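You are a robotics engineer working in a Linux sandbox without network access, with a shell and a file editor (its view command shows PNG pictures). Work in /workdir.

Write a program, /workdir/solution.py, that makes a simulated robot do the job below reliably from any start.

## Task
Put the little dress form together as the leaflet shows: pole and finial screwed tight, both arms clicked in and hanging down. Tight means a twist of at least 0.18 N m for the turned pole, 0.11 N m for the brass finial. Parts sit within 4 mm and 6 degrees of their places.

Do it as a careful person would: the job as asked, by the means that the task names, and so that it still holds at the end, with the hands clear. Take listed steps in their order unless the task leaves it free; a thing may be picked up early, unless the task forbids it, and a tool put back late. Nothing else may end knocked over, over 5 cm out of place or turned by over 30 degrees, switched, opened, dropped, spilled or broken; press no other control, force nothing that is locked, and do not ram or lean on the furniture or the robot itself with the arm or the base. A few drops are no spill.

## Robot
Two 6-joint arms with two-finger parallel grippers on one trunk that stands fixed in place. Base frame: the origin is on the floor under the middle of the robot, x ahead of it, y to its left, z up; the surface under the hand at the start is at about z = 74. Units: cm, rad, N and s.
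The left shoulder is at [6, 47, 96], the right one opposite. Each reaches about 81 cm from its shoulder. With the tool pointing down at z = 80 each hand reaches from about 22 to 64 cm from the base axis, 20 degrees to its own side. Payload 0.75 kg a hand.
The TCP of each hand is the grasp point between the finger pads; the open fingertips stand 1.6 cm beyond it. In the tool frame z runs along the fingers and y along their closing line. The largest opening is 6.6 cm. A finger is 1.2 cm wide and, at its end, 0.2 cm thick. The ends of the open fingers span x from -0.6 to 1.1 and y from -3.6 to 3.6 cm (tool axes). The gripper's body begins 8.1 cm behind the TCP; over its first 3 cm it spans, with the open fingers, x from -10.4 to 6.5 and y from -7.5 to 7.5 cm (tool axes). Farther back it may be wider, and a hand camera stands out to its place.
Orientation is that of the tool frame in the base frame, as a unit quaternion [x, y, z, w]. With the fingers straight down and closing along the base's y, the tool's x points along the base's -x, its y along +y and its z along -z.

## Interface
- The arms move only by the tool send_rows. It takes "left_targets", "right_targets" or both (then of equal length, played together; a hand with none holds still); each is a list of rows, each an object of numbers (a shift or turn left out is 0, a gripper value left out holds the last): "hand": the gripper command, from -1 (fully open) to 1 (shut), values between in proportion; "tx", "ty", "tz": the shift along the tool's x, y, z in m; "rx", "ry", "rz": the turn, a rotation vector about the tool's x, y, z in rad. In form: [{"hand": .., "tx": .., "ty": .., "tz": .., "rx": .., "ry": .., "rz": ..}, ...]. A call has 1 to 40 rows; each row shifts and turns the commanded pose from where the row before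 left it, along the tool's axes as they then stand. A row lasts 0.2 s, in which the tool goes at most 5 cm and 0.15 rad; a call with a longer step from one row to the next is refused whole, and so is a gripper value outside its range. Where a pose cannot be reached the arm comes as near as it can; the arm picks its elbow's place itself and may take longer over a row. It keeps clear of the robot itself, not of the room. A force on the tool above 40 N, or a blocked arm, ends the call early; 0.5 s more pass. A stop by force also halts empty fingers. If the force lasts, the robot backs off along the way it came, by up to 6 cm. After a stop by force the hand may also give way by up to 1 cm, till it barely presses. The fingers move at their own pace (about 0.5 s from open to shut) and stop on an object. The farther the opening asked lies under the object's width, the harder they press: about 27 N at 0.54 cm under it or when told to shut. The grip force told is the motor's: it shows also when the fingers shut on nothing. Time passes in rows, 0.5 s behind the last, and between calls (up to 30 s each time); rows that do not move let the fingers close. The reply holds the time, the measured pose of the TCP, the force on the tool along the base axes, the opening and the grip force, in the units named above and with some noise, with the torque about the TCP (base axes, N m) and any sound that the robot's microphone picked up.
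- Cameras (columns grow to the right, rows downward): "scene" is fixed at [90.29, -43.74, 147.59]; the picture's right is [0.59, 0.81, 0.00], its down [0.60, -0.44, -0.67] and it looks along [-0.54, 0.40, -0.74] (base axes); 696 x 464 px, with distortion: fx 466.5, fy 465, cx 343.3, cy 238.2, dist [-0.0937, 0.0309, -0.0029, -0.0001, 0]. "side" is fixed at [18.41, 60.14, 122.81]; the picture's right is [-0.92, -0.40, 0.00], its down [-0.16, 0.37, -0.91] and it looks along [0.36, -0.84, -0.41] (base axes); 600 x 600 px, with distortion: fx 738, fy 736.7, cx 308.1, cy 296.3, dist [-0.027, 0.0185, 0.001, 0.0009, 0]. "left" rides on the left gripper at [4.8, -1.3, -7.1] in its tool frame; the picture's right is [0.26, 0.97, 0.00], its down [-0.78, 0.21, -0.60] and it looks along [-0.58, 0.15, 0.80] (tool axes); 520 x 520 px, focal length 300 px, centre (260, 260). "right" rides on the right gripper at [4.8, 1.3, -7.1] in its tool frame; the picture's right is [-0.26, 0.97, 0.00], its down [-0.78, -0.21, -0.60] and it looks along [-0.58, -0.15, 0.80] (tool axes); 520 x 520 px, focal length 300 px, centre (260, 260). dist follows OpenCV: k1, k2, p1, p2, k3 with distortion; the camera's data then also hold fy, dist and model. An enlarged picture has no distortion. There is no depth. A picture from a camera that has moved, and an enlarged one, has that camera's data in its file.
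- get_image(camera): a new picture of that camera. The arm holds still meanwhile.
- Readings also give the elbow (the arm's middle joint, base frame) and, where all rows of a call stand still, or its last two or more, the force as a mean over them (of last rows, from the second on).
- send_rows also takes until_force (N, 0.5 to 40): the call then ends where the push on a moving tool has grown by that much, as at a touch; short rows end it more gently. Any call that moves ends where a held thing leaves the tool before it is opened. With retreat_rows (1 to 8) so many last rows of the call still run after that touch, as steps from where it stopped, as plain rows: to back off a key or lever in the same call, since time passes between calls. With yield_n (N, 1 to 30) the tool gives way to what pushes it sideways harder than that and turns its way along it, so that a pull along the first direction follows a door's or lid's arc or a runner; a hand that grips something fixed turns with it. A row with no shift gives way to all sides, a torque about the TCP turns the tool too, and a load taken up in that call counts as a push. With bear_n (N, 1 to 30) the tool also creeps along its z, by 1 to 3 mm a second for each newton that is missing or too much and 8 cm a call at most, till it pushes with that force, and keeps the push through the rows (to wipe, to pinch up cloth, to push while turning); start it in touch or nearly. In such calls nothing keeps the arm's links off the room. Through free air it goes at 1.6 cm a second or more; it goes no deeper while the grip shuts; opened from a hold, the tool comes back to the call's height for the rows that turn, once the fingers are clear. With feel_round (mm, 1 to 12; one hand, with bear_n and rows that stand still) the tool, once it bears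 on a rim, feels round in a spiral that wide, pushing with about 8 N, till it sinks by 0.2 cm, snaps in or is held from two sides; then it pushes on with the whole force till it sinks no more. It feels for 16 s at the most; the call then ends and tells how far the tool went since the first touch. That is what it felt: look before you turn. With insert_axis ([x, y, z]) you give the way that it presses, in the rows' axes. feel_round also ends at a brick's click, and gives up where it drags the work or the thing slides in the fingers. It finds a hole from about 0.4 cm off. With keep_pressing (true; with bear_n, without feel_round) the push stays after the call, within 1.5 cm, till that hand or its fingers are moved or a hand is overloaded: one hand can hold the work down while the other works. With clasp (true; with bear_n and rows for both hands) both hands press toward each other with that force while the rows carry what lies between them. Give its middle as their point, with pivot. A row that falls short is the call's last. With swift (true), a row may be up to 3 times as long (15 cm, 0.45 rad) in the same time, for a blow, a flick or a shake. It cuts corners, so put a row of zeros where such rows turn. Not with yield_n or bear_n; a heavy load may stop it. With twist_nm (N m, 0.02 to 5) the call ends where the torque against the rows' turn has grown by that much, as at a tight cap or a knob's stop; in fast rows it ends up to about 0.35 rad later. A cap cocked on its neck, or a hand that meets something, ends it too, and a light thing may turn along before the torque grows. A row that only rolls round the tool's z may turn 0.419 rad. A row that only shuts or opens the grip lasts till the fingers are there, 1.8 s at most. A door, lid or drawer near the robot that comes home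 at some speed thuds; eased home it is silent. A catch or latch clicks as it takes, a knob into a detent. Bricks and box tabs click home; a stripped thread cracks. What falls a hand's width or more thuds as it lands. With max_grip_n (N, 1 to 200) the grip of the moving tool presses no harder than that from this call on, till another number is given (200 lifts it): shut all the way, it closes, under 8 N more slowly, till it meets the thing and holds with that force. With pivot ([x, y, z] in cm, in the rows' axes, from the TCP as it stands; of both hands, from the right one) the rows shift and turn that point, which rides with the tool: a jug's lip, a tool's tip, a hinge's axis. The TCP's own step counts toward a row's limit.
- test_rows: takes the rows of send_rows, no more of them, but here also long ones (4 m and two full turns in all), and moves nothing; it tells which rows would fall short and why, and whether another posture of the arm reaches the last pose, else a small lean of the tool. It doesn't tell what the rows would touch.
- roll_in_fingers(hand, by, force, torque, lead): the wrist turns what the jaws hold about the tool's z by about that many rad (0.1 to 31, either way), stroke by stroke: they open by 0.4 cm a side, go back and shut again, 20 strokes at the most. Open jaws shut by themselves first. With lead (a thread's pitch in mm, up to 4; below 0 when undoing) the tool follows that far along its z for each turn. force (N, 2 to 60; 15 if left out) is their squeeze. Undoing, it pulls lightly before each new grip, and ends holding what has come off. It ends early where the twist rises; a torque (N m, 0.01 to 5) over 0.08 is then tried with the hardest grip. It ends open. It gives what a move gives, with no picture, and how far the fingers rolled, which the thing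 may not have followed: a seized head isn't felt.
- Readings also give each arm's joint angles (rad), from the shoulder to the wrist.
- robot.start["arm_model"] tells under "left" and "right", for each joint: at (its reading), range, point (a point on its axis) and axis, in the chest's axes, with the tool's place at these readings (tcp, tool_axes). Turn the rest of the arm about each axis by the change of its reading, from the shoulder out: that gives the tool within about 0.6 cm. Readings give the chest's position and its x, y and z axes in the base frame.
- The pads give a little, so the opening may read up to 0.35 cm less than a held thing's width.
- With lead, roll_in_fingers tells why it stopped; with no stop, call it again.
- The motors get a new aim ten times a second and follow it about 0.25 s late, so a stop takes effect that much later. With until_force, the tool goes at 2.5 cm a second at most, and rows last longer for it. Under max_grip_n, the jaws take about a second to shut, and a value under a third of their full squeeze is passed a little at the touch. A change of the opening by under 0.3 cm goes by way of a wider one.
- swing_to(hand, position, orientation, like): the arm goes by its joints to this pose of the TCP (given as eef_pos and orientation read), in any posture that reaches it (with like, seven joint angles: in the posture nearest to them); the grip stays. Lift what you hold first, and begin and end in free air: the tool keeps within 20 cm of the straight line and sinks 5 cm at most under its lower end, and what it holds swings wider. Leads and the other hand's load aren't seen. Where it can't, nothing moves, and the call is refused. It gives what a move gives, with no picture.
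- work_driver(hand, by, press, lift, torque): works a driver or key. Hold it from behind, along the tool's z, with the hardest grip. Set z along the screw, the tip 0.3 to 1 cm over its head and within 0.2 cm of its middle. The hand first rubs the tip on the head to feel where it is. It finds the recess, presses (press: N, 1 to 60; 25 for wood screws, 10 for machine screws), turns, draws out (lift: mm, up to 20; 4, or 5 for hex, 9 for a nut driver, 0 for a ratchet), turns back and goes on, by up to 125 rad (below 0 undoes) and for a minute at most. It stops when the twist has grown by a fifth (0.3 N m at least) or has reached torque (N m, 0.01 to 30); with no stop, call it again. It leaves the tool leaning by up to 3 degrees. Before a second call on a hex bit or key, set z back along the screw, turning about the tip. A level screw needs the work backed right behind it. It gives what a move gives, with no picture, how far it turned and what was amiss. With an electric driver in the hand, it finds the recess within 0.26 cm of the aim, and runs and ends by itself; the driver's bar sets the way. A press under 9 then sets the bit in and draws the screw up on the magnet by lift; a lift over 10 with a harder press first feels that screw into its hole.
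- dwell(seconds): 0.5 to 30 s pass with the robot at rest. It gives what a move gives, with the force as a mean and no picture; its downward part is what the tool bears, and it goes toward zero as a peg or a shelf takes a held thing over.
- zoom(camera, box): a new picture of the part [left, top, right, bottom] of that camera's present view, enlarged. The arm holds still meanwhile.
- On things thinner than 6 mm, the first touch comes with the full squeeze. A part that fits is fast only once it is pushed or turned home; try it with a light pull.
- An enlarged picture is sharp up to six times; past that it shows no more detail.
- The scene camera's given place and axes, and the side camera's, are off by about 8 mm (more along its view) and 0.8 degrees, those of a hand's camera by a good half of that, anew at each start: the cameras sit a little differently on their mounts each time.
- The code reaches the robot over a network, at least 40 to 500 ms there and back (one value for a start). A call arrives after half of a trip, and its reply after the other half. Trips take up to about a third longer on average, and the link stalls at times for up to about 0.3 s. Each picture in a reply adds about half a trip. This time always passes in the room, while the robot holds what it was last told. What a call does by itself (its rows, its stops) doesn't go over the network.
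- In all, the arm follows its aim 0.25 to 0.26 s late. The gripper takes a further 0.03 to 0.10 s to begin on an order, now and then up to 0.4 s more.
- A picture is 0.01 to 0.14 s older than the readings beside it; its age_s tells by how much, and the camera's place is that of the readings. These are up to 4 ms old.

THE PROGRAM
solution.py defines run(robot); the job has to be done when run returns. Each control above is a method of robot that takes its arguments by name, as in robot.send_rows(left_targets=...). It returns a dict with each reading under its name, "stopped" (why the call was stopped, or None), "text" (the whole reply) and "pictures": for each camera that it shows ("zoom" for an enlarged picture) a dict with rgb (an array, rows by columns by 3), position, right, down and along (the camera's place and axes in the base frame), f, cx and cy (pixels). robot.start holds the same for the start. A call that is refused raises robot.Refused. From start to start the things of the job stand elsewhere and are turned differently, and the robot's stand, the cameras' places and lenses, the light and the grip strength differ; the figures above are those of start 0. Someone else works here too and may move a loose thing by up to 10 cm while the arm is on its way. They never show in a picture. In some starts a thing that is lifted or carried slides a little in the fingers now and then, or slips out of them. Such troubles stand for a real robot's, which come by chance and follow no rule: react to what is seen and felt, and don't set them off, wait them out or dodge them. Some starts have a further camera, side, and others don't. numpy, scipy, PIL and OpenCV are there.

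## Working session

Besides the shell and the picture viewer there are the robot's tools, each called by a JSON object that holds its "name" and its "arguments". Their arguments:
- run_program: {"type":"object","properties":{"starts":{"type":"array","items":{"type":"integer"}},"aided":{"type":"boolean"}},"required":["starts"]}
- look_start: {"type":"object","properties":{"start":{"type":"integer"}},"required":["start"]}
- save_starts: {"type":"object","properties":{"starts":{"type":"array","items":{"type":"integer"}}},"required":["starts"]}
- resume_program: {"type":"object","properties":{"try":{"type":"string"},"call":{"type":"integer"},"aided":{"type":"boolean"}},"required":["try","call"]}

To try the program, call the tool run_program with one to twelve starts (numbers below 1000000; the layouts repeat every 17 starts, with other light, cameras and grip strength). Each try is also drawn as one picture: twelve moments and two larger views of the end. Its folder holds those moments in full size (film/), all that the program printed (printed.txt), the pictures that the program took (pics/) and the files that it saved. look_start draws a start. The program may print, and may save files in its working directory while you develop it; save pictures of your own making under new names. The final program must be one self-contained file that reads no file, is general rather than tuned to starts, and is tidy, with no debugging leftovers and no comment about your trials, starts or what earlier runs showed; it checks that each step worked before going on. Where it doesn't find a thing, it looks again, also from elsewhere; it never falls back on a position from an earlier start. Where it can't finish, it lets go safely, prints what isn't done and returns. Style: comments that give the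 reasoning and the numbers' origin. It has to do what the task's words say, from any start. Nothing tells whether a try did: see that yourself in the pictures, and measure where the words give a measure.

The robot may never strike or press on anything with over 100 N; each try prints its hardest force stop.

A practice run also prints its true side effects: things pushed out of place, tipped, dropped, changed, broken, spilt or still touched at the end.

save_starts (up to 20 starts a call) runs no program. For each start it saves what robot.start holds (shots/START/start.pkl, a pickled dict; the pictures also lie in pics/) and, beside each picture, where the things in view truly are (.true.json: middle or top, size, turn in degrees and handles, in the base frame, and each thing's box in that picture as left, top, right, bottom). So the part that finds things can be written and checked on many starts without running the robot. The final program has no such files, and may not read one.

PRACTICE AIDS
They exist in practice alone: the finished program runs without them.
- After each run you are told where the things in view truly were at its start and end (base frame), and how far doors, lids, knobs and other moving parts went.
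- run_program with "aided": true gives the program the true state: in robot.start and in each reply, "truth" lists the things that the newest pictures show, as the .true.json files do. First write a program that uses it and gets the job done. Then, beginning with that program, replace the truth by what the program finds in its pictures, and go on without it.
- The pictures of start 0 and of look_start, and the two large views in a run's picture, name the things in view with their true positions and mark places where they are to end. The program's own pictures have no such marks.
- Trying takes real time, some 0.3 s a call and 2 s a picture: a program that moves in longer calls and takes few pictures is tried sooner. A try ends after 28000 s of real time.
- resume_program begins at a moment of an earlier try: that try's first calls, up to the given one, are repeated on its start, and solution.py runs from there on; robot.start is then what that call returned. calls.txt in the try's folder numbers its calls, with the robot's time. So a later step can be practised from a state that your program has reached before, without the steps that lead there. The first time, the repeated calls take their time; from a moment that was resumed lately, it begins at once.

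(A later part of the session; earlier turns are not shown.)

```bash
cd /workdir; cat > dev/kin.py <<'EOF'
import numpy as np, pickle, time
from scipy.spatial.transform import Rotation as Rot
np.set_printoptions(precision=3,suppress=True,linewidth=200)
UP=np.array([0,0,1.])
def unit(v):
    v=np.asarray(v,float); return v/np.linalg.norm(v)
def rx(a): c,s=np.cos(a),np.sin(a); return np.array([[1,0,0],[0,c,-s],[0,s,c]])
def ry(a): c,s=np.cos(a),np.sin(a); return np.array([[c,0,s],[0,1,0],[-s,0,c]])
def rz(a): c,s=np.cos(a),np.sin(a); return np.array([[c,-s,0],[s,c,0],[0,0,1]])
def expm(v): return Rot.from_rotvec(v).as_matrix()
def logm(R): return Rot.from_matrix(R).as_rotvec()
def wrap(a): return (a+np.pi)%(2*np.pi)-np.pi
L1=np.hypot(6,30); A1=np.arctan2(6,30); L2=30.; L3=19.96
CT=np.array([[0,0,1.],[0,1,0],[-1,0,0]])
LO=np.array([-3.054,-1.815,0.035,-3.054,-1.832,-3.054]); HI=np.array([3.054,1.221,3.106,3.054,2.199,3.054])
SH={'left':np.array([6,47,96.]),'right':np.array([6,-47,96.])}
SG={'left':np.array([-1,1,1,-1,1,-1.]),'right':np.ones(6)}
def fk(h,q,full=False):
    R0=rz(q[0]); e=SH[h]+R0@np.array([np.sin(q[1]+A1),0,np.cos(q[1]+A1)])*L1
    R2=R0@ry(q[1]+q[2]-np.pi/2); w=e+R2[:,0]*L2
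    R3=R2@rx(q[3]); R=R3@ry(q[4])@rx(q[5])@CT
    p=w+R[:,2]*L3
    if full:
        ax=[UP,R0[:,1],R0[:,1],R2[:,0],R3[:,1],R[:,2]]; pts=[SH[h],SH[h],e,w,w,w]
        J=np.array([np.r_[np.cross(a,p-o),a] for a,o in zip(ax,pts)]).T
        return p,R,J,e,w
    return p,R
def ik(h,p,R,near=None):
    w=p-R[:,2]*L3-SH[h]; d=np.linalg.norm(w)
    if d>L1+L2-0.01: return None
    q0=np.arctan2(w[1],w[0]); r=np.hypot(w[0],w[1])
    q1=np.arctan2(r,w[2])-np.arccos((L1*L1+d*d-L2*L2)/(2*L1*d))-A1
    q2=np.pi-np.arccos((L1*L1+L2*L2-d*d)/(2*L1*L2))+A1
    M=(rz(q0)@ry(q1+q2-np.pi/2)).T@R@CT.T
    sols=[]
    for s in (1,-1):
        q4=s*np.arccos(np.clip(M[0,0],-1,1))
        q3=np.arctan2(s*M[1,0],-s*M[2,0]); q5=np.arctan2(s*M[0,1],s*M[0,2])
        sols.append(np.array([q0,q1,q2,q3,q4,q5]))
    if near is None: return sols[0]
    return min(sols,key=lambda q:np.abs(q-near).sum())
def ok(q): return q is not None and (q>LO).all() and (q<HI).all()
def read_pose(r,h):
    return np.array(r[h+'_eef_pos']),Rot.from_quat(r[h+'_orientation']).as_matrix()
def read_q(r,h):
    return np.array(r[h+'_joint angles'])[[0,1,3,4,5,6]]*SG[h]
def tool_R(az,pitch,roll=0.):
    "tool pitched from straight down toward azimuth az; camera on the near/low side at roll 0"
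    return rz(az)@ry(np.pi/2-pitch)@rx(roll)@CT
CAMP={'left':np.array([4.8,-1.3,-7.1]),'right':np.array([4.8,1.3,-7.1])}
def row(p0,R0,p1,R1):
    t=R0.T@(p1-p0)/100; v=logm(R0.T@R1)
    return dict(tx=float(t[0]),ty=float(t[1]),tz=float(t[2]),rx=float(v[0]),ry=float(v[1]),rz=float(v[2]))
def line(p0,R0,p1,R1,step=2.0,ang=0.12,n=None):
    rv=logm(R0.T@R1)
    n=n or int(max(1,np.ceil(np.linalg.norm(p1-p0)/step),np.ceil(np.linalg.norm(rv)/ang)))
    return [(p0+(p1-p0)*i/n,R0@expm(rv*i/n)) for i in range(1,n+1)]
EOF
cat > dev/rig.py <<'EOF'
LOG=open('log.txt','w')
def log(*a):
    print(*a,file=LOG); LOG.flush()
DATA=[]
def dump(): pickle.dump(DATA,open('data.pkl','wb'))
def slim(r): return {k:v for k,v in r.items() if k not in('pictures','text')}
class Arm0:
    def __init__(s,robot,h):
        s.robot,s.h=robot,h; s.r=robot.start; s.p,s.R=read_pose(s.r,h)
    def path(s,poses,**kw):
        for i in range(0,len(poses),40):
            rows=[]
            for p,R in poses[i:i+40]:
                rows.append(row(s.p,s.R,p,R)); s.p,s.R=p,R
            s.r=s.robot.send_rows(**{s.h+'_targets':rows},**kw)
            if s.r['stopped']: log('STOP',s.r['stopped'])
        return s.r
    def go(s,p,R,**k): return s.path(line(s.p,s.R,np.array(p,float),R,**k))
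    def swing(s,p,R):
        q=ik(s.h,np.array(p,float),R)
        s.r=s.robot.swing_to(hand=s.h,position=[float(x) for x in p],orientation=[float(x) for x in Rot.from_matrix(R).as_quat()],like=[float(x) for x in np.insert(q*SG[s.h],2,0)])
        s.p,s.R=np.array(p,float),R
    def pic(s,box=None,tag='',cam=None):
        cam=cam or s.h
        r=s.robot.get_image(camera=cam) if box is None else s.robot.zoom(camera=cam,box=[int(b) for b in box])
        pic=r['pictures'][cam if box is None else 'zoom']
        DATA.append(dict(kind='pic',tag=tag,cam=cam,pic=pic,r=slim(s.r),truth=r.get('truth'),cmd=(s.p,s.R)))
        return pic
def truth(r,name): return [t for t in r['truth'] if t['name']==name]
EOF
cat > dev/t_fk.py <<'EOF'
import sys; sys.path.insert(0,'dev')
from kin import *
for i in range(6):
    s=pickle.load(open(f'shots/{i}/start.pkl','rb'))
    for h in SH:
        q=read_q(s,h); p,R=read_pose(s,h); pf,Rf=fk(h,q)
        pic=s['pictures'][h]; Rc=np.c_[pic['right'],pic['down'],pic['along']]
        print(h,pf-p,np.degrees(logm(Rf@R.T)),ik(h,p,R)-q, R.T@(pic['position']-p),(R.T@Rc).T.ravel())
EOF
python3 dev/t_fk.py
```

```text
left [ 0.025 -0.004  0.021] [-0.131  0.067  0.059] [-0.001  0.001 -0.     0.002  0.001  0.   ] [ 4.823 -1.23  -7.043] [ 0.258  0.966  0.001 -0.776  0.208 -0.595 -0.576  0.152  0.803]
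right [0.01  0.033 0.005] [-0.083  0.072  0.058] [-0.001 -0.002  0.003  0.001 -0.003  0.   ] [ 4.772  1.288 -7.048] [-0.256  0.967  0.001 -0.775 -0.205 -0.597 -0.577 -0.154  0.802]
left [ 0.048 -0.032  0.03 ] [-0.084  0.043  0.043] [-0.001 -0.002  0.003  0.001 -0.001 -0.   ] [ 4.817 -1.247 -7.059] [ 0.257  0.967  0.001 -0.775  0.206 -0.597 -0.577  0.153  0.802]
right [0.002 0.043 0.002] [-0.001  0.125  0.056] [-0.    -0.002  0.003 -0.001 -0.003  0.001] [ 4.661  1.272 -6.874] [-0.257  0.966 -0.    -0.775 -0.207 -0.597 -0.577 -0.154  0.802]
left [ 0.05  -0.024  0.016] [-0.012  0.053 -0.057] [-0.001 -0.002  0.004  0.001 -0.002 -0.002] [ 4.739 -1.316 -7.055] [ 0.257  0.967  0.    -0.775  0.206 -0.597 -0.577  0.153  0.802]
right [0.022 0.042 0.036] [ 0.099  0.088 -0.072] [ 0.001 -0.001  0.003 -0.002 -0.001 -0.   ] [ 4.822  1.251 -7.077] [-0.256  0.967  0.    -0.776 -0.206 -0.597 -0.577 -0.153  0.803]
left [ 0.039 -0.032 -0.031] [-0.045  0.02   0.   ] [-0.001 -0.001  0.001  0.001  0.001 -0.001] [ 4.733 -1.321 -7.049] [ 0.257  0.966  0.002 -0.775  0.207 -0.597 -0.578  0.152  0.802]
right [0.032 0.08  0.036] [0.017 0.059 0.057] [-0.    -0.003  0.005 -0.001 -0.003  0.001] [ 4.85   1.246 -7.053] [-0.257  0.966  0.001 -0.775 -0.206 -0.597 -0.577 -0.154  0.802]
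left [-0.029 -0.033  0.015] [-0.129  0.042  0.043] [ 0.     0.001 -0.001  0.002  0.002  0.001] [ 4.754 -1.213 -7.031] [ 0.257  0.966  0.    -0.775  0.206 -0.597 -0.577  0.153  0.802]
right [ 0.078 -0.001  0.062] [ 0.034 -0.062 -0.057] [ 0.001 -0.001  0.003  0.    -0.001  0.   ] [ 4.805  1.234 -7.06 ] [-0.257  0.966 -0.002 -0.775 -0.207 -0.597 -0.578 -0.152  0.802]
left [ 0.01  -0.019 -0.013] [0.017 0.01  0.057] [ 0.    -0.001  0.001 -0.    -0.     0.001] [ 4.839 -1.325 -7.046] [ 0.257  0.966  0.    -0.775  0.206 -0.597 -0.577  0.153  0.802]
right [ 0.061  0.01  -0.046] [ 0.026 -0.003  0.057] [ 0.001 -0.001  0.001 -0.     0.001  0.002] [ 4.834  1.272 -7.047] [-0.256  0.967 -0.002 -0.775 -0.206 -0.597 -0.577 -0.152  0.802]
```

```bash
cd /workdir; cat dev/kin.py dev/rig.py > solution.py; cat >> solution.py <<'EOF'
def proj(pic,X):
    d=np.array(X)-pic['position']; z=d@pic['along']
    return np.array([pic['cx']+pic['f']*(d@pic['right'])/z,pic['cy']+pic['f']*(d@pic['down'])/z])
def view(h,T,az,el,D,lead=20):
    el=np.radians(el)
    d=np.array([np.cos(az)*np.cos(el),np.sin(az)*np.cos(el),-np.sin(el)])
    R=tool_R(az,np.pi/2-el-np.radians(lead))
    return np.array(T)-D*d-R@CAMP[h],R
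def run(robot):
    L=Arm0(robot,'left'); Rr=Arm0(robot,'right'); s=robot.start
    T={t['name']:np.array(t['centre']) for t in s['truth']}
    Rr.go([30,-35,108],tool_R(0,0))
    L.go([30,25,100],tool_R(-0.5,0))
    def shot(A,name,X,az,el,D,half=60):
        p,R=view(A.h,X,az,el,D)
        q=ik(A.h,p,R)
        if not ok(q): log('no',name,el,q); return
        hi=p.copy(); hi[2]=max(p[2],99)
        up=A.p.copy(); up[2]=max(up[2],99)
        A.path(line(A.p,A.R,up,A.R,step=4)+line(up,A.R,hi,R,step=4)+line(hi,R,p,R,step=3))
        pic=A.pic(tag=name)
        u=np.clip(proj(pic,X),half,520-half)
        A.pic(box=np.r_[u-half,u+half],tag=name+'z')
    az=lambda h,X: np.arctan2(*(X-SH[h])[1::-1])
    shot(L,'dish',T['pin dish'],0.0,25,16,90)
    shot(L,'dish',T['pin dish'],-0.6,65,16,90)
    shot(L,'pole',T['turned pole'],-0.1,12,22,120)
    shot(L,'pole',T['turned pole']+[0,0,-2],-1.4,15,20,100)
    shot(L,'foot',T['iron foot'],-0.9,30,22,110)
    shot(L,'foot',T['iron foot'],-0.8,65,20,120)
    shot(L,'collar',T['brass collar'],-1.4,25,16,60)
    shot(L,'collar',T['brass collar'],-1.0,65,16,60)
    shot(L,'finial',T['brass finial'],-1.45,20,16,70)
    shot(L,'finial',T['brass finial'],-0.7,60,18,60)
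    shot(L,'cap',T['neck cap'],-1.3,28,18,60)
    shot(L,'cap',T['neck cap'],-0.8,55,18,60)
    shot(L,'torso',T['linen torso']+[0,0,6],-1.5,12,26,120)
    L.path(line(L.p,L.R,L.p+[0,0,12],L.R)); L.go([30,30,105],tool_R(0,0))
    Rr.go([25,-30,100],tool_R(0.5,0))
    shot(Rr,'torso',T['linen torso']+[0,0,2],1.4,15,30,150)
    shot(Rr,'torso',T['linen torso']+[0,0,8],1.4,12,20,90)
    shot(Rr,'arm',np.array([56.1,-10.5,75]),1.0,50,24,130)
    shot(Rr,'arm',np.array([62.5,-8,75]),1.0,45,20,70)
    shot(Rr,'arm',np.array([62,-2,75]),1.0,40,22,70)
    Rr.path(line(Rr.p,Rr.R,Rr.p+[0,0,18],Rr.R))
    dump()
EOF
```

```text
(no output)
```

{"name": "run_program", "arguments": {"starts": [12], "aided": true}}

```text
start 12: the program ran to its end; ended at 85 s after 60 calls; force stops 0; side effects: none; picture: runs/004_start12/film.png
truly, at the start (base frame, cm): iron foot middle [40.6, 7.5, 76.0], turned -88.0 degrees; pin dish middle [36.0, 24.2, 74.7], turned 142.0 degrees; brass collar middle [30.0, 6.1, 74.7], turned -167.0 degrees; linen torso middle [34.8, -9.3, 85.0], turned -102.0 degrees; neck cap middle [54.8, 5.5, 74.5], turned 180.0 degrees; padded arm middle [56.1, -10.5, 74.9], turned 17.0 degrees; padded arm middle [54.2, -2.0, 74.9], turned -176.0 degrees; turned pole middle [42.1, 16.8, 80.3], turned -93.0 degrees; brass finial middle [51.6, 12.2, 75.8], turned 63.0 degrees; full bobbin middle [50.5, 34.7, 74.6], turned -90.0 degrees; cotton reel middle [56.5, 34.7, 76.2], turned -90.0 degrees; full bobbin middle [50.5, 40.0, 74.6], turned -90.0 degrees; cotton reel middle [56.5, 40.0, 76.2], turned -90.0 degrees; full bobbin middle [50.5, 45.3, 74.6], turned -90.0 degrees
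truly, at the end (base frame, cm): iron foot middle [40.6, 7.5, 76.0], turned -88.0 degrees; pin dish middle [36.0, 24.2, 74.7], turned 142.0 degrees; brass collar middle [30.0, 6.1, 74.7], turned -167.0 degrees; linen torso middle [34.8, -9.3, 85.0], turned -102.0 degrees; neck cap middle [54.8, 5.5, 74.5], turned 180.0 degrees; padded arm middle [56.1, -10.5, 74.9], turned 17.0 degrees; padded arm middle [54.2, -2.0, 74.9], turned -176.0 degrees; turned pole middle [42.1, 16.8, 80.3], turned -93.0 degrees; brass finial middle [51.6, 12.2, 75.8], turned 63.0 degrees; leaflet middle [79.7, 8.0, 87.3], turned -98.0 degrees; satin ribbon reel middle [62.0, -39.2, 77.1], turned 155.0 degrees; satin ribbon reel middle [52.0, -39.2, 77.1], turned 155.0 degrees; satin ribbon reel middle [62.0, -43.6, 77.1], turned 155.0 degrees; satin ribbon reel middle [52.0, -43.6, 77.1], turned 155.0 degrees
```

```bash
cd /workdir; cat runs/004*/log.txt; cat > dev/sheet.py <<'EOF'
import sys,pickle,numpy as np
from PIL import Image,ImageDraw
def sheet(ims,path,cols=3,size=None,tags=None):
    ims=[Image.fromarray(i) if isinstance(i,np.ndarray) else i for i in ims]
    if size: ims=[i.resize((size,int(size*i.height/i.width)),Image.LANCZOS) for i in ims]
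    w=max(i.width for i in ims);h=max(i.height for i in ims)
    W=Image.new('RGB',(w*cols,h*((len(ims)+cols-1)//cols)))
    for j,im in enumerate(ims):
        W.paste(im,((j%cols)*w,(j//cols)*h))
        if tags: ImageDraw.Draw(W).text(((j%cols)*w+4,(j//cols)*h+4),str(tags[j]),fill=(255,0,255))
    W.save(path)
EOF
python3 -c "
import sys;sys.path.insert(0,'dev')
from sheet import *
D=pickle.load(open('runs/004_start12/data.pkl','rb'))
Z=[(i,d) for i,d in enumerate(D) if d['tag'].endswith('z')]
sheet([d['pic']['rgb'] for i,d in Z[:9]],'/tmp/m0.png',tags=[f'{i} '+d['tag'] for i,d in Z[:9]])
sheet([d['pic']['rgb'] for i,d in Z[9:]],'/tmp/m1.png',tags=[f'{i} '+d['tag'] for i,d in Z[9:]])
sheet([d['pic']['rgb'] for d in D[::2]],'/tmp/m2.png',cols=5,size=260)
"
```

```text
(no output)
```

View /tmp/m0.png

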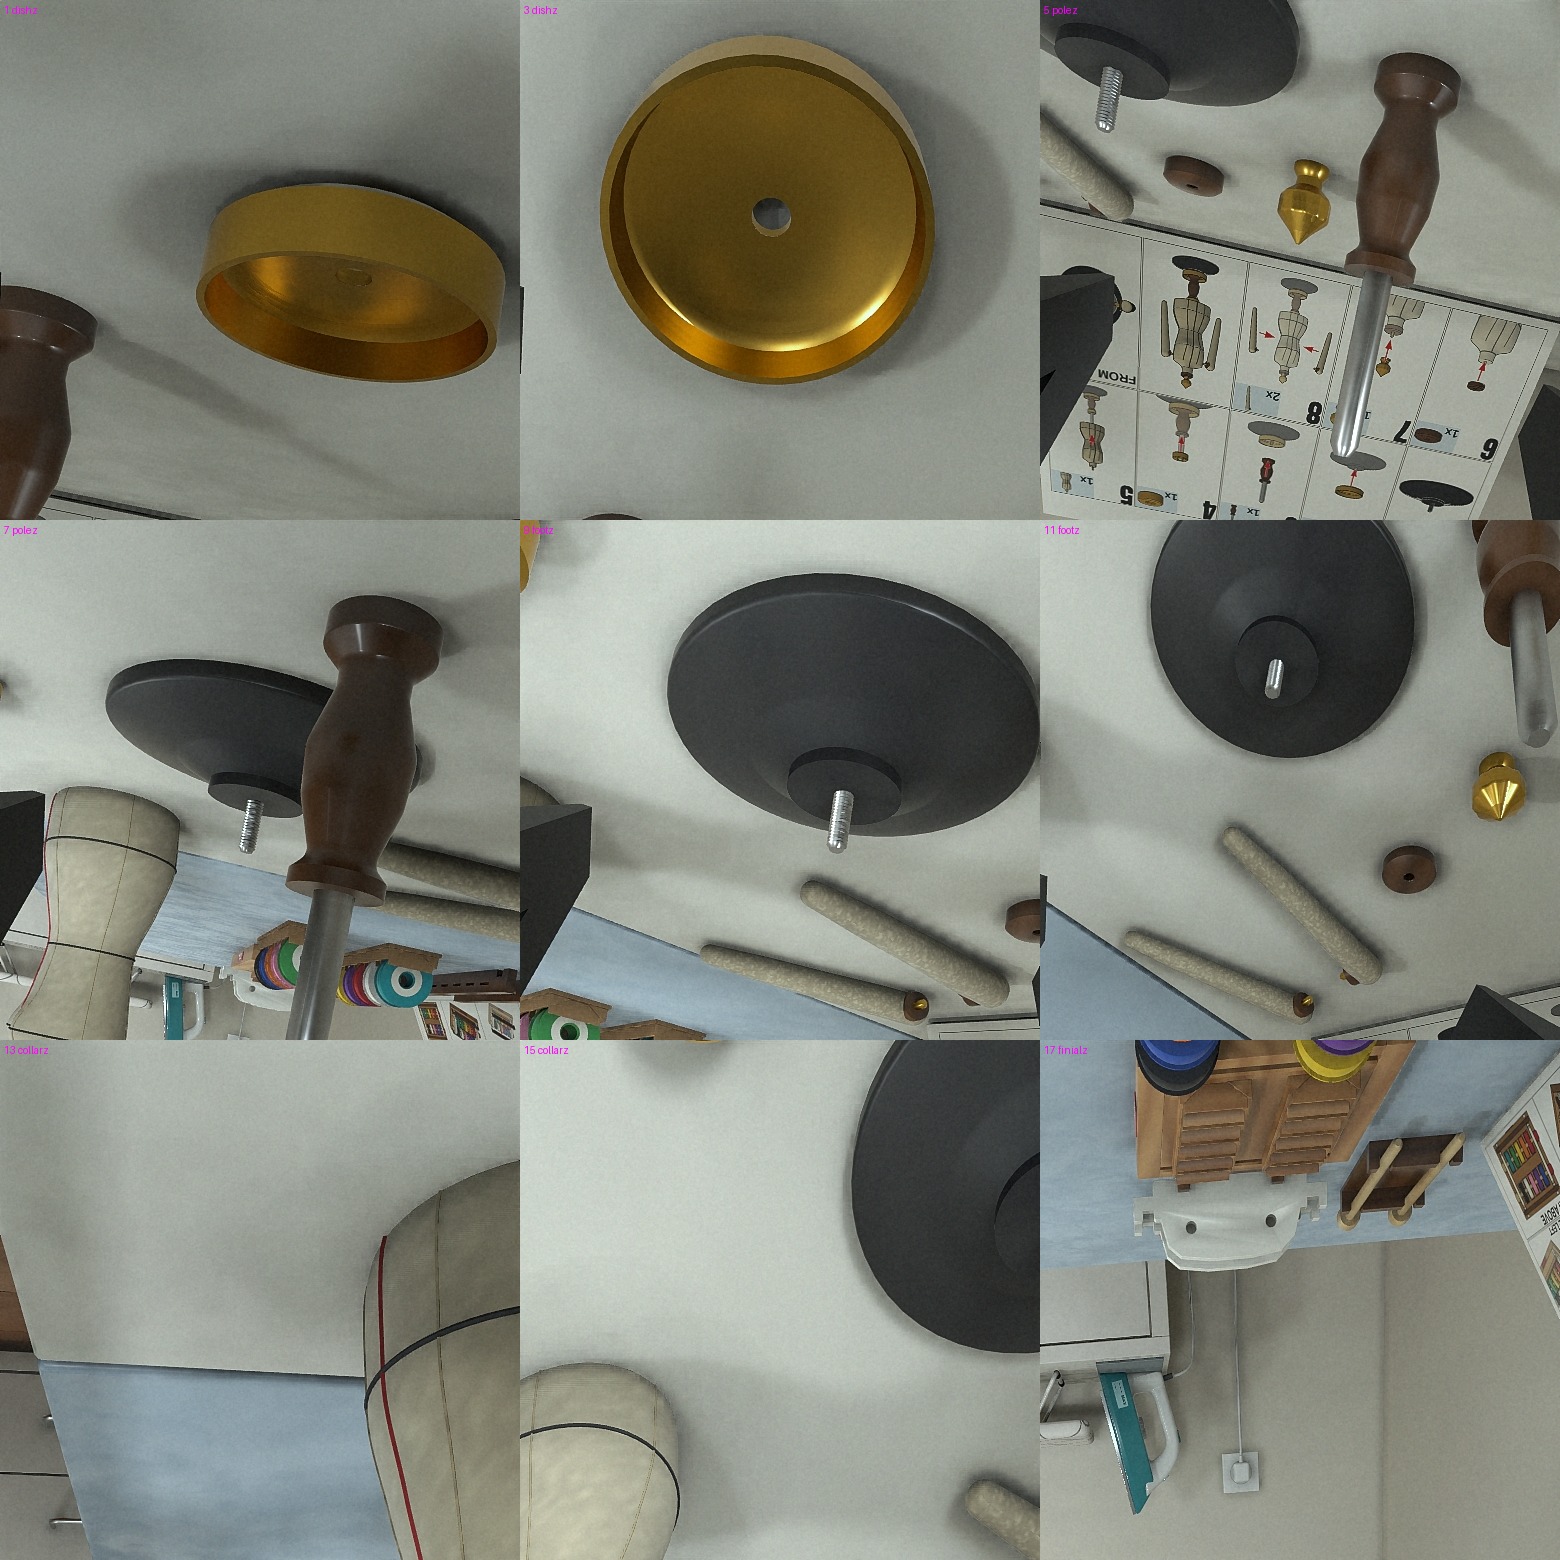

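View /tmp/m1.png

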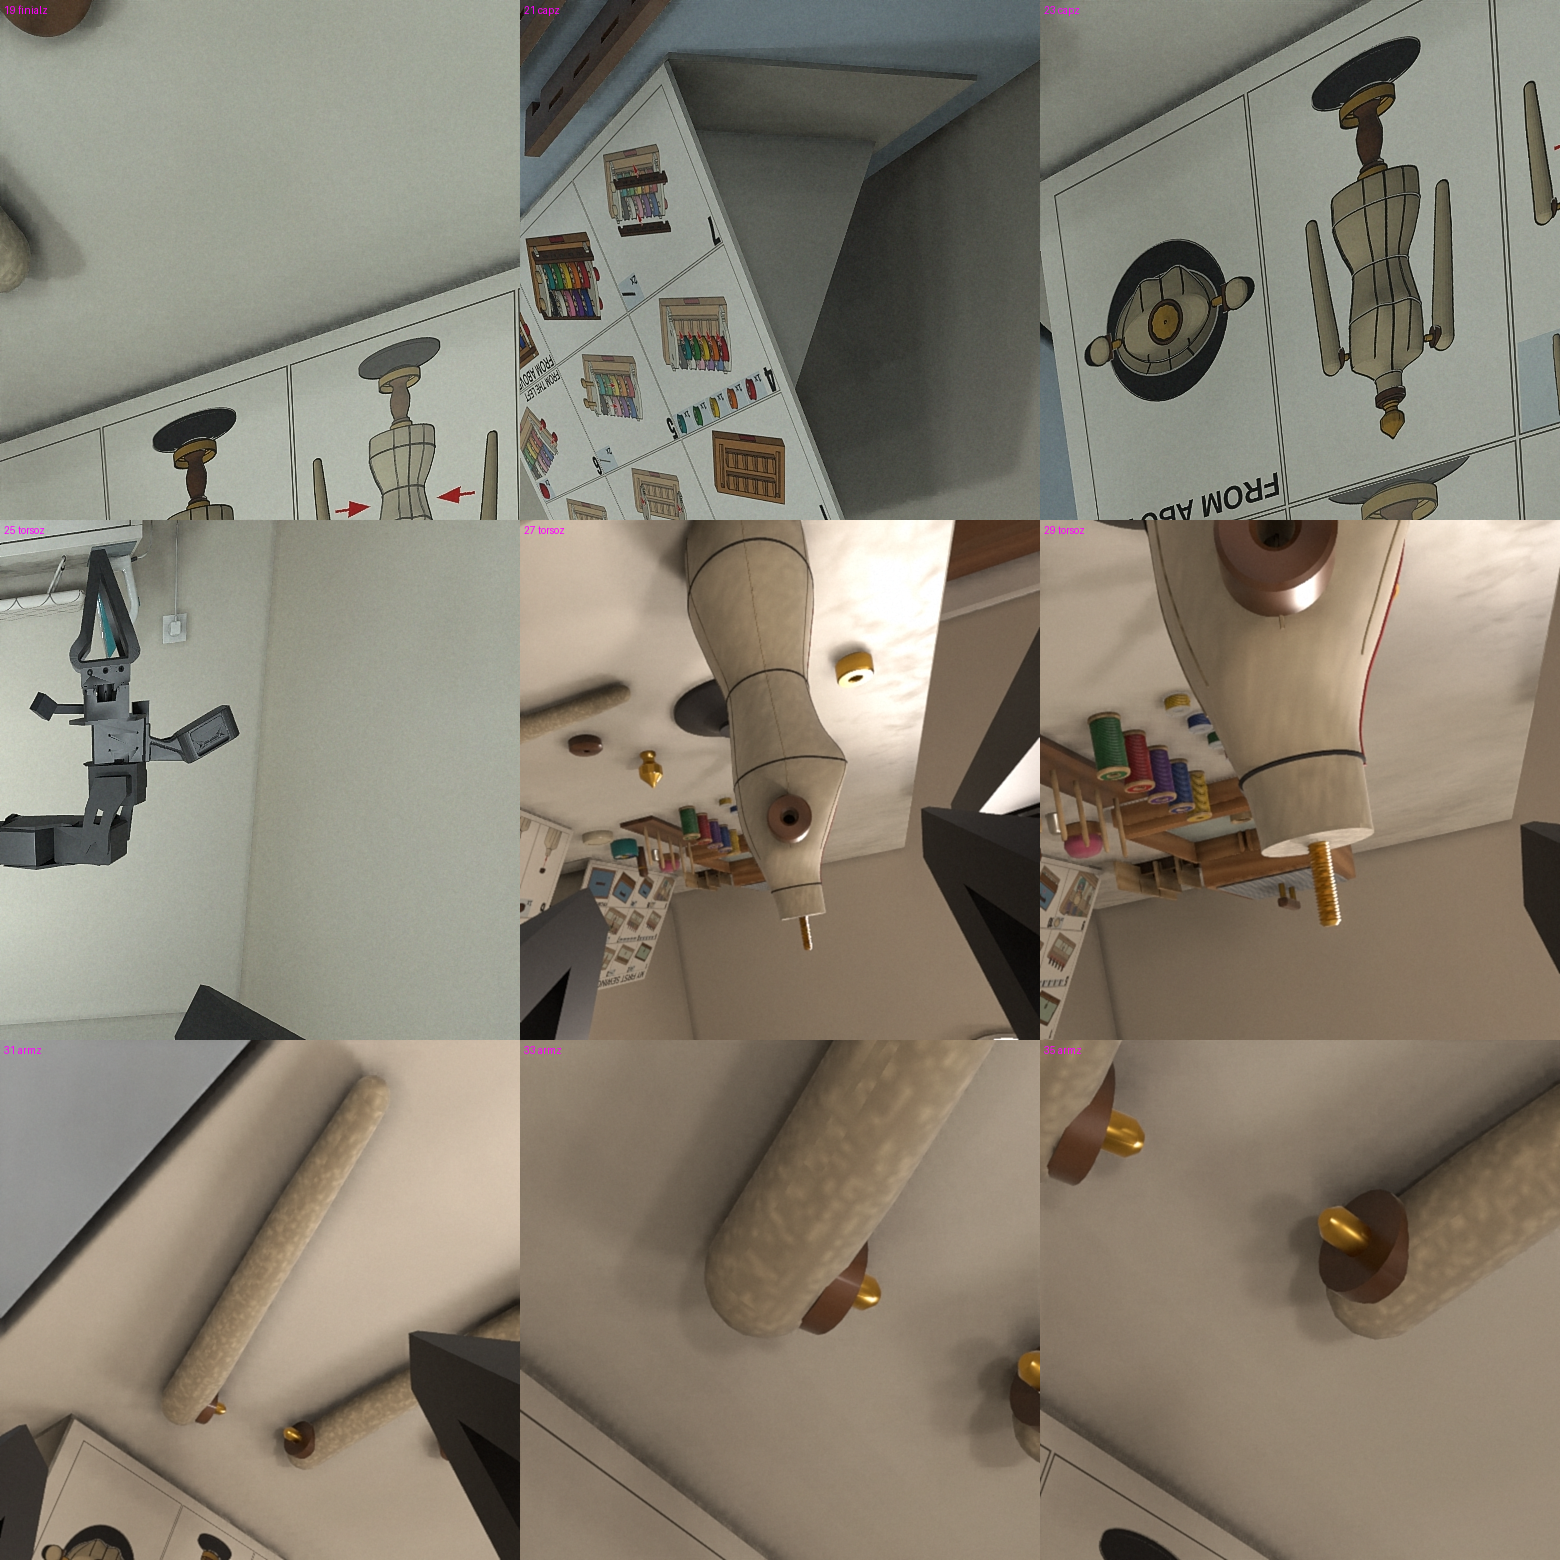

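```bash
cd /workdir; python3 -c "
import sys;sys.path.insert(0,'dev')
from kin import *
D=pickle.load(open('runs/004_start12/data.pkl','rb'))
for i,d in enumerate(D):
    if i%2: continue
    h=d['cam'];p,R=read_pose(d['r'],h); pc,Rc=d['cmd']
    print(i,d['tag'],pc,p-pc,np.degrees(logm(R@Rc.T)),read_q(d['r'],h),ik(h,pc,Rc),d['r']['stopped'],[k for k in d['r'] if 'short' in k or 'reach' in k])
print(D[12]['r'])
"; cat runs/004*/calls.txt | sed -n 18,30p
```

```text
0 dish [29.914 25.5   79.836] [ 0.196 -0.36   0.384] [-0.442 -0.539 -0.431] [-1.143  0.305  2.527  1.691  0.705 -2.716] [-1.143  0.314  2.535  1.69   0.705 -2.725] None []
2 dish [35.61  26.042 82.546] [ 0.16  -0.492  0.484] [-0.593 -0.338 -0.111] [-0.623  0.246  2.089 -0.005  0.71  -0.016] [-0.617  0.251  2.102  0.002  0.701 -0.018] None []
4 pole [29.34  19.387 85.182] [ 0.21  -0.267  0.568] [-0.554 -0.494  0.06 ] [-1.323  0.278  2.416  1.618  0.93  -2.62 ] [-1.325  0.288  2.426  1.623  0.926 -2.631] None []
6 pole [41.554 27.614 83.336] [ 0.076 -0.374  0.334] [-0.648 -0.334 -0.129] [-0.106  0.428  2.185  1.682 -0.925 -0.646] [-0.1    0.43   2.189 -1.449  0.92   2.491] None []
8 foot [34.898 16.777 84.646] [ 0.272 -0.157  0.614] [-0.44  -0.809 -0.338] [-0.764  0.18   2.321  0.927 -0.108 -0.812] [-0.767  0.191  2.329 -2.269  0.111  2.374] None []
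10 foot [39.406 10.595 87.472] [-3.356  4.205 11.558] [-19.318 -13.557  -3.153] [-0.782  0.005  1.885  3.018 -0.763 -3.002] [-0.829  0.518  1.455  0.003  1.081 -0.031] None ['left hand out of reach, approached as far as the arm can']
12 collar [30.247 12.319 79.836] [-0.497  2.151  9.384] [-17.753 -14.92   -3.501] [-0.656  0.18   2.506  0.89  -0.815 -0.152] [-0.76   0.41   2.295 -2.041  0.493  2.579] None []
14 collar [30.358  7.948 82.546] [-6.128  9.322 24.944] [-28.865 -16.872  -8.891] [-0.963 -0.438  2.094  3.005 -0.826 -2.885] [-1.014  0.498  1.677  0.002  0.879 -0.015] None ['left hand out of reach, approached as far as the arm can']
16 finial [52.106 18.82  80.386] [-3.756  5.26  28.894] [-27.452 -19.016  -9.807] [-0.082  0.239  1.7    1.688 -1.353 -0.922] [-0.286  0.739  1.604 -1.23   0.843  2.062] None []
18 finial [50.112 15.153 85.23 ] [-5.882  8.357 28.97 ] [-27.662 -18.937  -9.557] [-0.367 -0.089  1.581  2.651 -1.059 -2.534] [-0.62   0.659  1.293 -0.016  1.016  0.087] None []
20 cap [54.026 13.147 80.886] [-5.386  6.173 31.824] [-27.252 -18.753  -9.808] [-0.232  0.14   1.644  1.792 -1.077 -1.248] [-0.441  0.762  1.446 -0.984  0.654  1.584] None []
22 cap [53.05   9.168 83.629] [-7.01   8.092 32.801] [-27.349 -19.066  -9.718] [-0.485  0.026  1.414  2.667 -0.99  -2.543] [-0.666  0.848  1.008 -0.041  1.026  0.151] None []
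24 torso [34.904  7.617 96.714] [-9.924 16.033 24.766] [-26.965 -19.379 -10.004] [-0.18  -0.552  2.182  1.634 -1.388 -1.19 ] [-0.682  0.175  2.007 -1.408  0.678  1.878] None []
26 torso [ 32.612 -29.633  94.624] [-0.102  0.363  0.446] [ 1.098 -0.162  0.605] [ 0.058 -0.136  2.452  1.229  1.033 -2.154] [ 0.053 -0.134  2.456  1.216  1.019 -2.149] None []
28 torso [ 34.212 -20.359  97.466] [-0.022 -0.011  0.364] [ 0.632  0.118 -0.226] [ 0.372 -0.091  2.313  1.372  0.84  -1.984] [ 0.375 -0.083  2.312  1.367  0.834 -1.99 ] None []
30 arm [ 52.608 -18.345  88.355] [ 0.262 -0.045  0.505] [ 0.731 -0.048 -0.402] [ 0.483  0.552  1.391  0.229  0.899 -0.625] [ 0.49   0.552  1.404  0.217  0.889 -0.621] None []
32 arm [ 59.925 -14.417  84.736] [0.045 0.367 0.464] [ 0.809  0.313 -0.069] [ 0.478  0.867  0.96   0.279  0.948 -0.641] [ 0.477  0.862  0.983  0.267  0.929 -0.644] None []
34 arm [ 58.152 -10.399  85.393] [0.198 0.149 0.397] [ 0.679  0.146 -0.313] [ 0.541  0.827  1.044  0.321  0.813 -0.621] [ 0.543  0.824  1.062  0.312  0.802 -0.623] None []
{'stopped': None, 't': 35.6, 'left_eef_pos': [29.75, 14.47, 89.22], 'left_orientation': [0.591, 0.598, -0.282, 0.462], 'left_wrist_force': [-1.8, 3.2, 2.5], 'left_moment': [0.07, 0.05, 0.01], 'left_finger_gap': 6.59, 'left_grasp_force': 0.1, 'left_joint angles': [0.656, 0.18, 0.0, 2.506, -0.89, -0.815, 0.152], 'left_elbow': [14.91, 40.2, 124.41], 'right_eef_pos': [29.94, -34.96, 107.84], 'right_orientation': [-0.001, 1.0, 0.008, -0.001], 'right_wrist_force': [1.4, 0.0, 0.5], 'right_moment': [0.0, -0.04, -0.04], 'right_finger_gap': 6.59, 'right_grasp_force': 0.1, 'right_joint angles': [0.454, -0.302, 0.0, 1.827, 0.016, 1.613, 0.452], 'right_elbow': [3.09, -48.41, 126.39], "left joints allow a turn about the tool's z of": [3.142, -2.793], 'chest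 position': [0.01, 0.01, 95.99], 'chest axes': [[1.0, 0.0, 0.0], [0.0, 1.0, 0.0], [0.0, 0.0, 1.0]], 'truth': [{'name': 'iron foot', 'centre': [40.6, 7.5, 76.0], 'size': [11.0, 11.0, 4.0], 'yaw': -88.0, 'tilt': 0, 'foot_top_z': [74.0, 78.0]}, {'name': 'pin dish', 'centre': [36.0, 24.2, 74.7], 'size': [5.6, 5.6, 1.4], 'yaw': 142.0, 'tilt': 0, 'foot_top_z': [74.0, 75.4]}, {'name': 'brass collar', 'centre': [30.0, 6.1, 74.7], 'size': [3.0, 3.0, 1.4], 'yaw': -167.0, 'tilt': 0, 'foot_top_z': [74.0, 75.4]}, {'name': 'linen torso', 'centre': [34.8, -9.3, 85.0], 'size': [9.2, 6.9, 21.9], 'yaw': -102.0, 'tilt': 0, 'foot_top_z': [74.0, 95.9]}, {'name': 'neck cap', 'centre': [54.8, 5.5, 74.5], 'size': [3.1, 3.1, 1.0], 'yaw': 180.0, 'tilt': 0, 'foot_top_z': [74.0, 75.0]}, {'name': 'padded arm', 'centre': [56.1, -10.5, 74.9], 'size': [2.0, 15.5, 3.6], 'yaw': 17.0, 'tilt': 90, 'foot_top_z': [73.7, 76.1]}, {'name': 'padded arm', 'centre': [54.2, -2.0, 74.9], 'size': [2.0, 15.5, 3.6], 'yaw': -176.0, 'tilt': 90, 'foot_top_z': [73.7, 76.1]}, {'name': 'turned pole', 'centre': [42.1, 16.8, 80.3], 'size': [2.8, 2.8, 12.6], 'yaw': -93.0, 'tilt': 0, 'foot_top_z': [74.0, 86.6]}, {'name': 'brass finial', 'centre': [51.6, 12.2, 75.8], 'size': [2.5, 2.5, 3.6], 'yaw': 63.0, 'tilt': 0, 'foot_top_z': [74.0, 77.6]}, {'name': 'full bobbin', 'centre': [50.5, 34.7, 74.6], 'size': [2.0, 2.0, 1.2], 'yaw': -90.0, 'tilt': 0, 'foot_top_z': [74.0, 75.2]}, {'name': 'full bobbin', 'centre': [50.5, 40.0, 74.6], 'size': [2.0, 2.0, 1.2], 'yaw': -90.0, 'tilt': 0, 'foot_top_z': [74.0, 75.2]}, {'name': 'cotton reel', 'centre': [56.5, 34.7, 76.2], 'size': [2.6, 2.6, 4.4], 'yaw': -90.0, 'tilt': 0, 'foot_top_z': [74.0, 78.4]}, {'name': 'satin ribbon reel', 'centre': [52.0, -39.2, 77.1], 'size': [5.4, 5.4, 2.2], 'yaw': 155.0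, 'tilt': 90, 'foot_top_z': [74.4, 79.8]}, {'name': 'satin ribbon reel', 'centre': [52.0, -43.6, 77.1], 'size': [5.4, 5.4, 2.2], 'yaw': 155.0, 'tilt': 90, 'foot_top_z': [74.4, 79.8]}, {'name': 'satin ribbon reel', 'centre': [52.0, -48.0, 77.1], 'size': [5.4, 5.4, 2.2], 'yaw': 154.0, 'tilt': 90, 'foot_top_z': [74.4, 79.8]}, {'name': 'cotton reel', 'centre': [56.5, 40.0, 76.2], 'size': [2.6, 2.6, 4.4], 'yaw': -90.0, 'tilt': 0, 'foot_top_z': [74.0, 78.4]}]}
18 31.1 s send_rows
19 31.2 s get_image
20 31.4 s zoom
21 35.6 s send_rows
22 35.8 s get_image
23 35.9 s zoom
24 38.8 s send_rows
25 38.9 s get_image
26 39.1 s zoom
27 43.8 s send_rows
28 43.9 s get_image
29 44.1 s zoom
30 48.6 s send_rows
```

```bash
cd /workdir; cat >> dev/rig.py <<'EOF'
class ArmJ(Arm0):
    def __init__(s,robot,h):
        Arm0.__init__(s,robot,h); s.q=ik(h,s.p,s.R,read_q(s.r,h))
    def joints(s,qs,step=4.,**kw):
        poses=[]
        for q in qs:
            n=1
            while True:
                P=[fk(s.h,s.q+(q-s.q)*i/n) for i in range(n+1)]
                if all(np.linalg.norm(a[0]-b[0])<step and np.linalg.norm(logm(a[1].T@b[1]))<0.14 for a,b in zip(P,P[1:])) and np.abs(q-s.q).max()/n<0.16: break
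                n+=1
            poses+=P[1:]; s.q=np.array(q)
        s.path(poses,**kw)
        if 'reach' in s.r['text']: log(s.r['text'])
        DATA.append(dict(kind='move',h=s.h,q=s.q.copy(),r={k:v for k,v in slim(s.r).items() if k!='truth'}))
        return s.r
def proj(pic,X):
    d=np.array(X)-pic['position']; z=d@pic['along']
    return np.array([pic['cx']+pic['f']*(d@pic['right'])/z,pic['cy']+pic['f']*(d@pic['down'])/z])
def view(h,T,az,el,D,lead=20,roll=0):
    el=np.radians(el)
    d=np.array([np.cos(az)*np.cos(el),np.sin(az)*np.cos(el),-np.sin(el)])
    R=tool_R(az,np.pi/2-el-np.radians(lead)*np.cos(roll),roll)
    return np.array(T)-D*d-R@CAMP[h],R
def lifted(h,q,z=100):
    p,R=fk(h,q)
    for dz in np.linspace(max(z-p[2],0),0,12):
        q2=ik(h,p+[0,0,dz],R,q)
        if ok(q2): return q2
    return q
def shot(A,name,X,az,el,D,half=60,roll=0,z=98):
    p,R=view(A.h,X,az,el,D,roll=roll)
    q=ik(A.h,p,R,np.r_[0,0,0,0,A.q[4],0])
    if not ok(q): log('no',name,el,q); return
    A.joints([lifted(A.h,A.q,z),lifted(A.h,q,z),q])
    pic=A.pic(tag=name)
    if half:
        u=np.clip(proj(pic,X),half,520-half)
        A.pic(box=np.r_[u-half,u+half],tag=name+'z')
EOF
cat dev/kin.py dev/rig.py > solution.py; cat >> solution.py <<'EOF'
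def run(robot):
    L=ArmJ(robot,'left'); Rr=ArmJ(robot,'right'); s=robot.start
    T={t['name']:np.array(t['centre']) for t in s['truth']}
    Rr.joints([ik('right',np.array([30,-38,108]),tool_R(0,0))])
    shot(L,'collar',T['brass collar'],-1.15,25,16,60)
    shot(L,'collar',T['brass collar'],-1.0,65,16,60)
    shot(L,'finial',T['brass finial'],-1.3,22,16,70)
    shot(L,'finial',T['brass finial'],-0.7,60,18,60)
    shot(L,'cap',T['neck cap'],-1.2,30,18,60)
    shot(L,'cap',T['neck cap'],-0.8,55,18,60)
    shot(L,'torso',T['linen torso']+[0,0,6],-1.3,15,26,120)
    # calibration set: the foot and its neighbours from many postures
    rng=np.random.default_rng(0)
    def cal(A,n,z):
        k=0
        while k<n:
            X=T['iron foot']+np.r_[rng.uniform(-2,8),rng.uniform(-3,6),0]
            az0=np.arctan2(*(X-SH[A.h])[1::-1])
            az=az0+rng.uniform(-0.6,0.6); el=rng.uniform(35,75); D=rng.uniform(20,34); roll=rng.uniform(-1.6,1.6)
            p,R=view(A.h,X,az,el,D,roll=roll); q=ik(A.h,p,R)
            if not ok(q) or q[4]<0.3 or q[2]<0.5 or p[2]<z: continue
            shot(A,'cal',X,az,el,D,0,roll,z=101); k+=1
    cal(L,22,91)
    L.joints([lifted('left',L.q,105),ik('left',np.array([35,35,108]),tool_R(0,0))])
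    cal(Rr,10,99.5)
    Rr.joints([lifted('right',Rr.q,105),ik('right',np.array([35,-35,108]),tool_R(0,0))])
    # friction
    for A,y in ((L,1),(Rr,-1)):
        for p,pitch in (([35,35*y,108],0),([50,25*y,95],0),([42,15*y,104],0),([55,15*y,100],1.5),([40,25*y,100],1.0)):
            p=np.array(p,float); q0=ik(A.h,p,tool_R(np.arctan2(*(p-SH[A.h])[1::-1]),pitch),np.r_[0,0,0,0,1,0]*(1 if pitch<1.2 else -1))
            if not ok(q0): log('no',p); continue
            A.joints([q0])
            for i in range(14):
                q=q0+rng.normal(size=6)*[.03,.03,.04,.03,.03,.03]*rng.choice([0.3,1])
                if ok(q): A.joints([q],step=0.7)
    dump()
EOF
```

```text
(no output)
```

{"name": "run_program", "arguments": {"starts": [12], "aided": true}}

```text
start 12: the program ran to its end; ended at 384 s after 238 calls; force stops 0; side effects: none; picture: runs/005_start12/film.png
truly, at the start (base frame, cm): iron foot middle [40.6, 7.5, 76.0], turned -88.0 degrees; pin dish middle [36.0, 24.2, 74.7], turned 142.0 degrees; brass collar middle [30.0, 6.1, 74.7], turned -167.0 degrees; linen torso middle [34.8, -9.3, 85.0], turned -102.0 degrees; neck cap middle [54.8, 5.5, 74.5], turned 180.0 degrees; padded arm middle [56.1, -10.5, 74.9], turned 17.0 degrees; padded arm middle [54.2, -2.0, 74.9], turned -176.0 degrees; turned pole middle [42.1, 16.8, 80.3], turned -93.0 degrees; brass finial middle [51.6, 12.2, 75.8], turned 63.0 degrees; full bobbin middle [50.5, 34.7, 74.6], turned -90.0 degrees; cotton reel middle [56.5, 34.7, 76.2], turned -90.0 degrees; full bobbin middle [50.5, 40.0, 74.6], turned -90.0 degrees; cotton reel middle [56.5, 40.0, 76.2], turned -90.0 degrees; full bobbin middle [50.5, 45.3, 74.6], turned -90.0 degrees
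truly, at the end (base frame, cm): iron foot middle [40.6, 7.5, 76.0], turned -88.0 degrees; pin dish middle [36.0, 24.2, 74.7], turned 142.0 degrees; brass collar middle [30.0, 6.1, 74.7], turned -167.0 degrees; linen torso middle [34.8, -9.3, 85.0], turned -102.0 degrees; neck cap middle [54.8, 5.5, 74.5], turned 180.0 degrees; padded arm middle [56.1, -10.5, 74.9], turned 17.0 degrees; padded arm middle [54.2, -2.0, 74.9], turned -176.0 degrees; turned pole middle [42.1, 16.8, 80.3], turned -93.0 degrees; brass finial middle [51.6, 12.2, 75.8], turned 63.0 degrees; full bobbin middle [50.5, 34.7, 74.6], turned -90.0 degrees; satin ribbon reel middle [52.0, -39.2, 77.1], turned 155.0 degrees; cotton reel middle [56.5, 34.7, 76.2], turned -90.0 degrees; full bobbin middle [50.5, 40.0, 74.6], turned -90.0 degrees; satin ribbon reel middle [52.0, -43.6, 77.1], turned 155.0 degrees; cotton reel middle [56.5, 40.0, 76.2], turned -90.0 degrees; satin ribbon reel middle [52.0, -48.0, 77.1], turned 154.0 degrees
```

```bash
cd /workdir; cat runs/005*/log.txt | head -20; python3 -c "
import sys;sys.path.insert(0,'dev')
from sheet import *
D=[d for d in pickle.load(open('runs/005_start12/data.pkl','rb')) if d['kind']=='pic']
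Z=[(i,d) for i,d in enumerate(D) if d['tag'].endswith('z')]
sheet([d['pic']['rgb'] for i,d in Z[:8]]+[D[20]['pic']['rgb']],'/tmp/m0.png',cols=4,size=390,tags=[f'{i} '+d['tag'] for i,d in Z[:8]]+['cal'])
"
```

```text
(no output)
```

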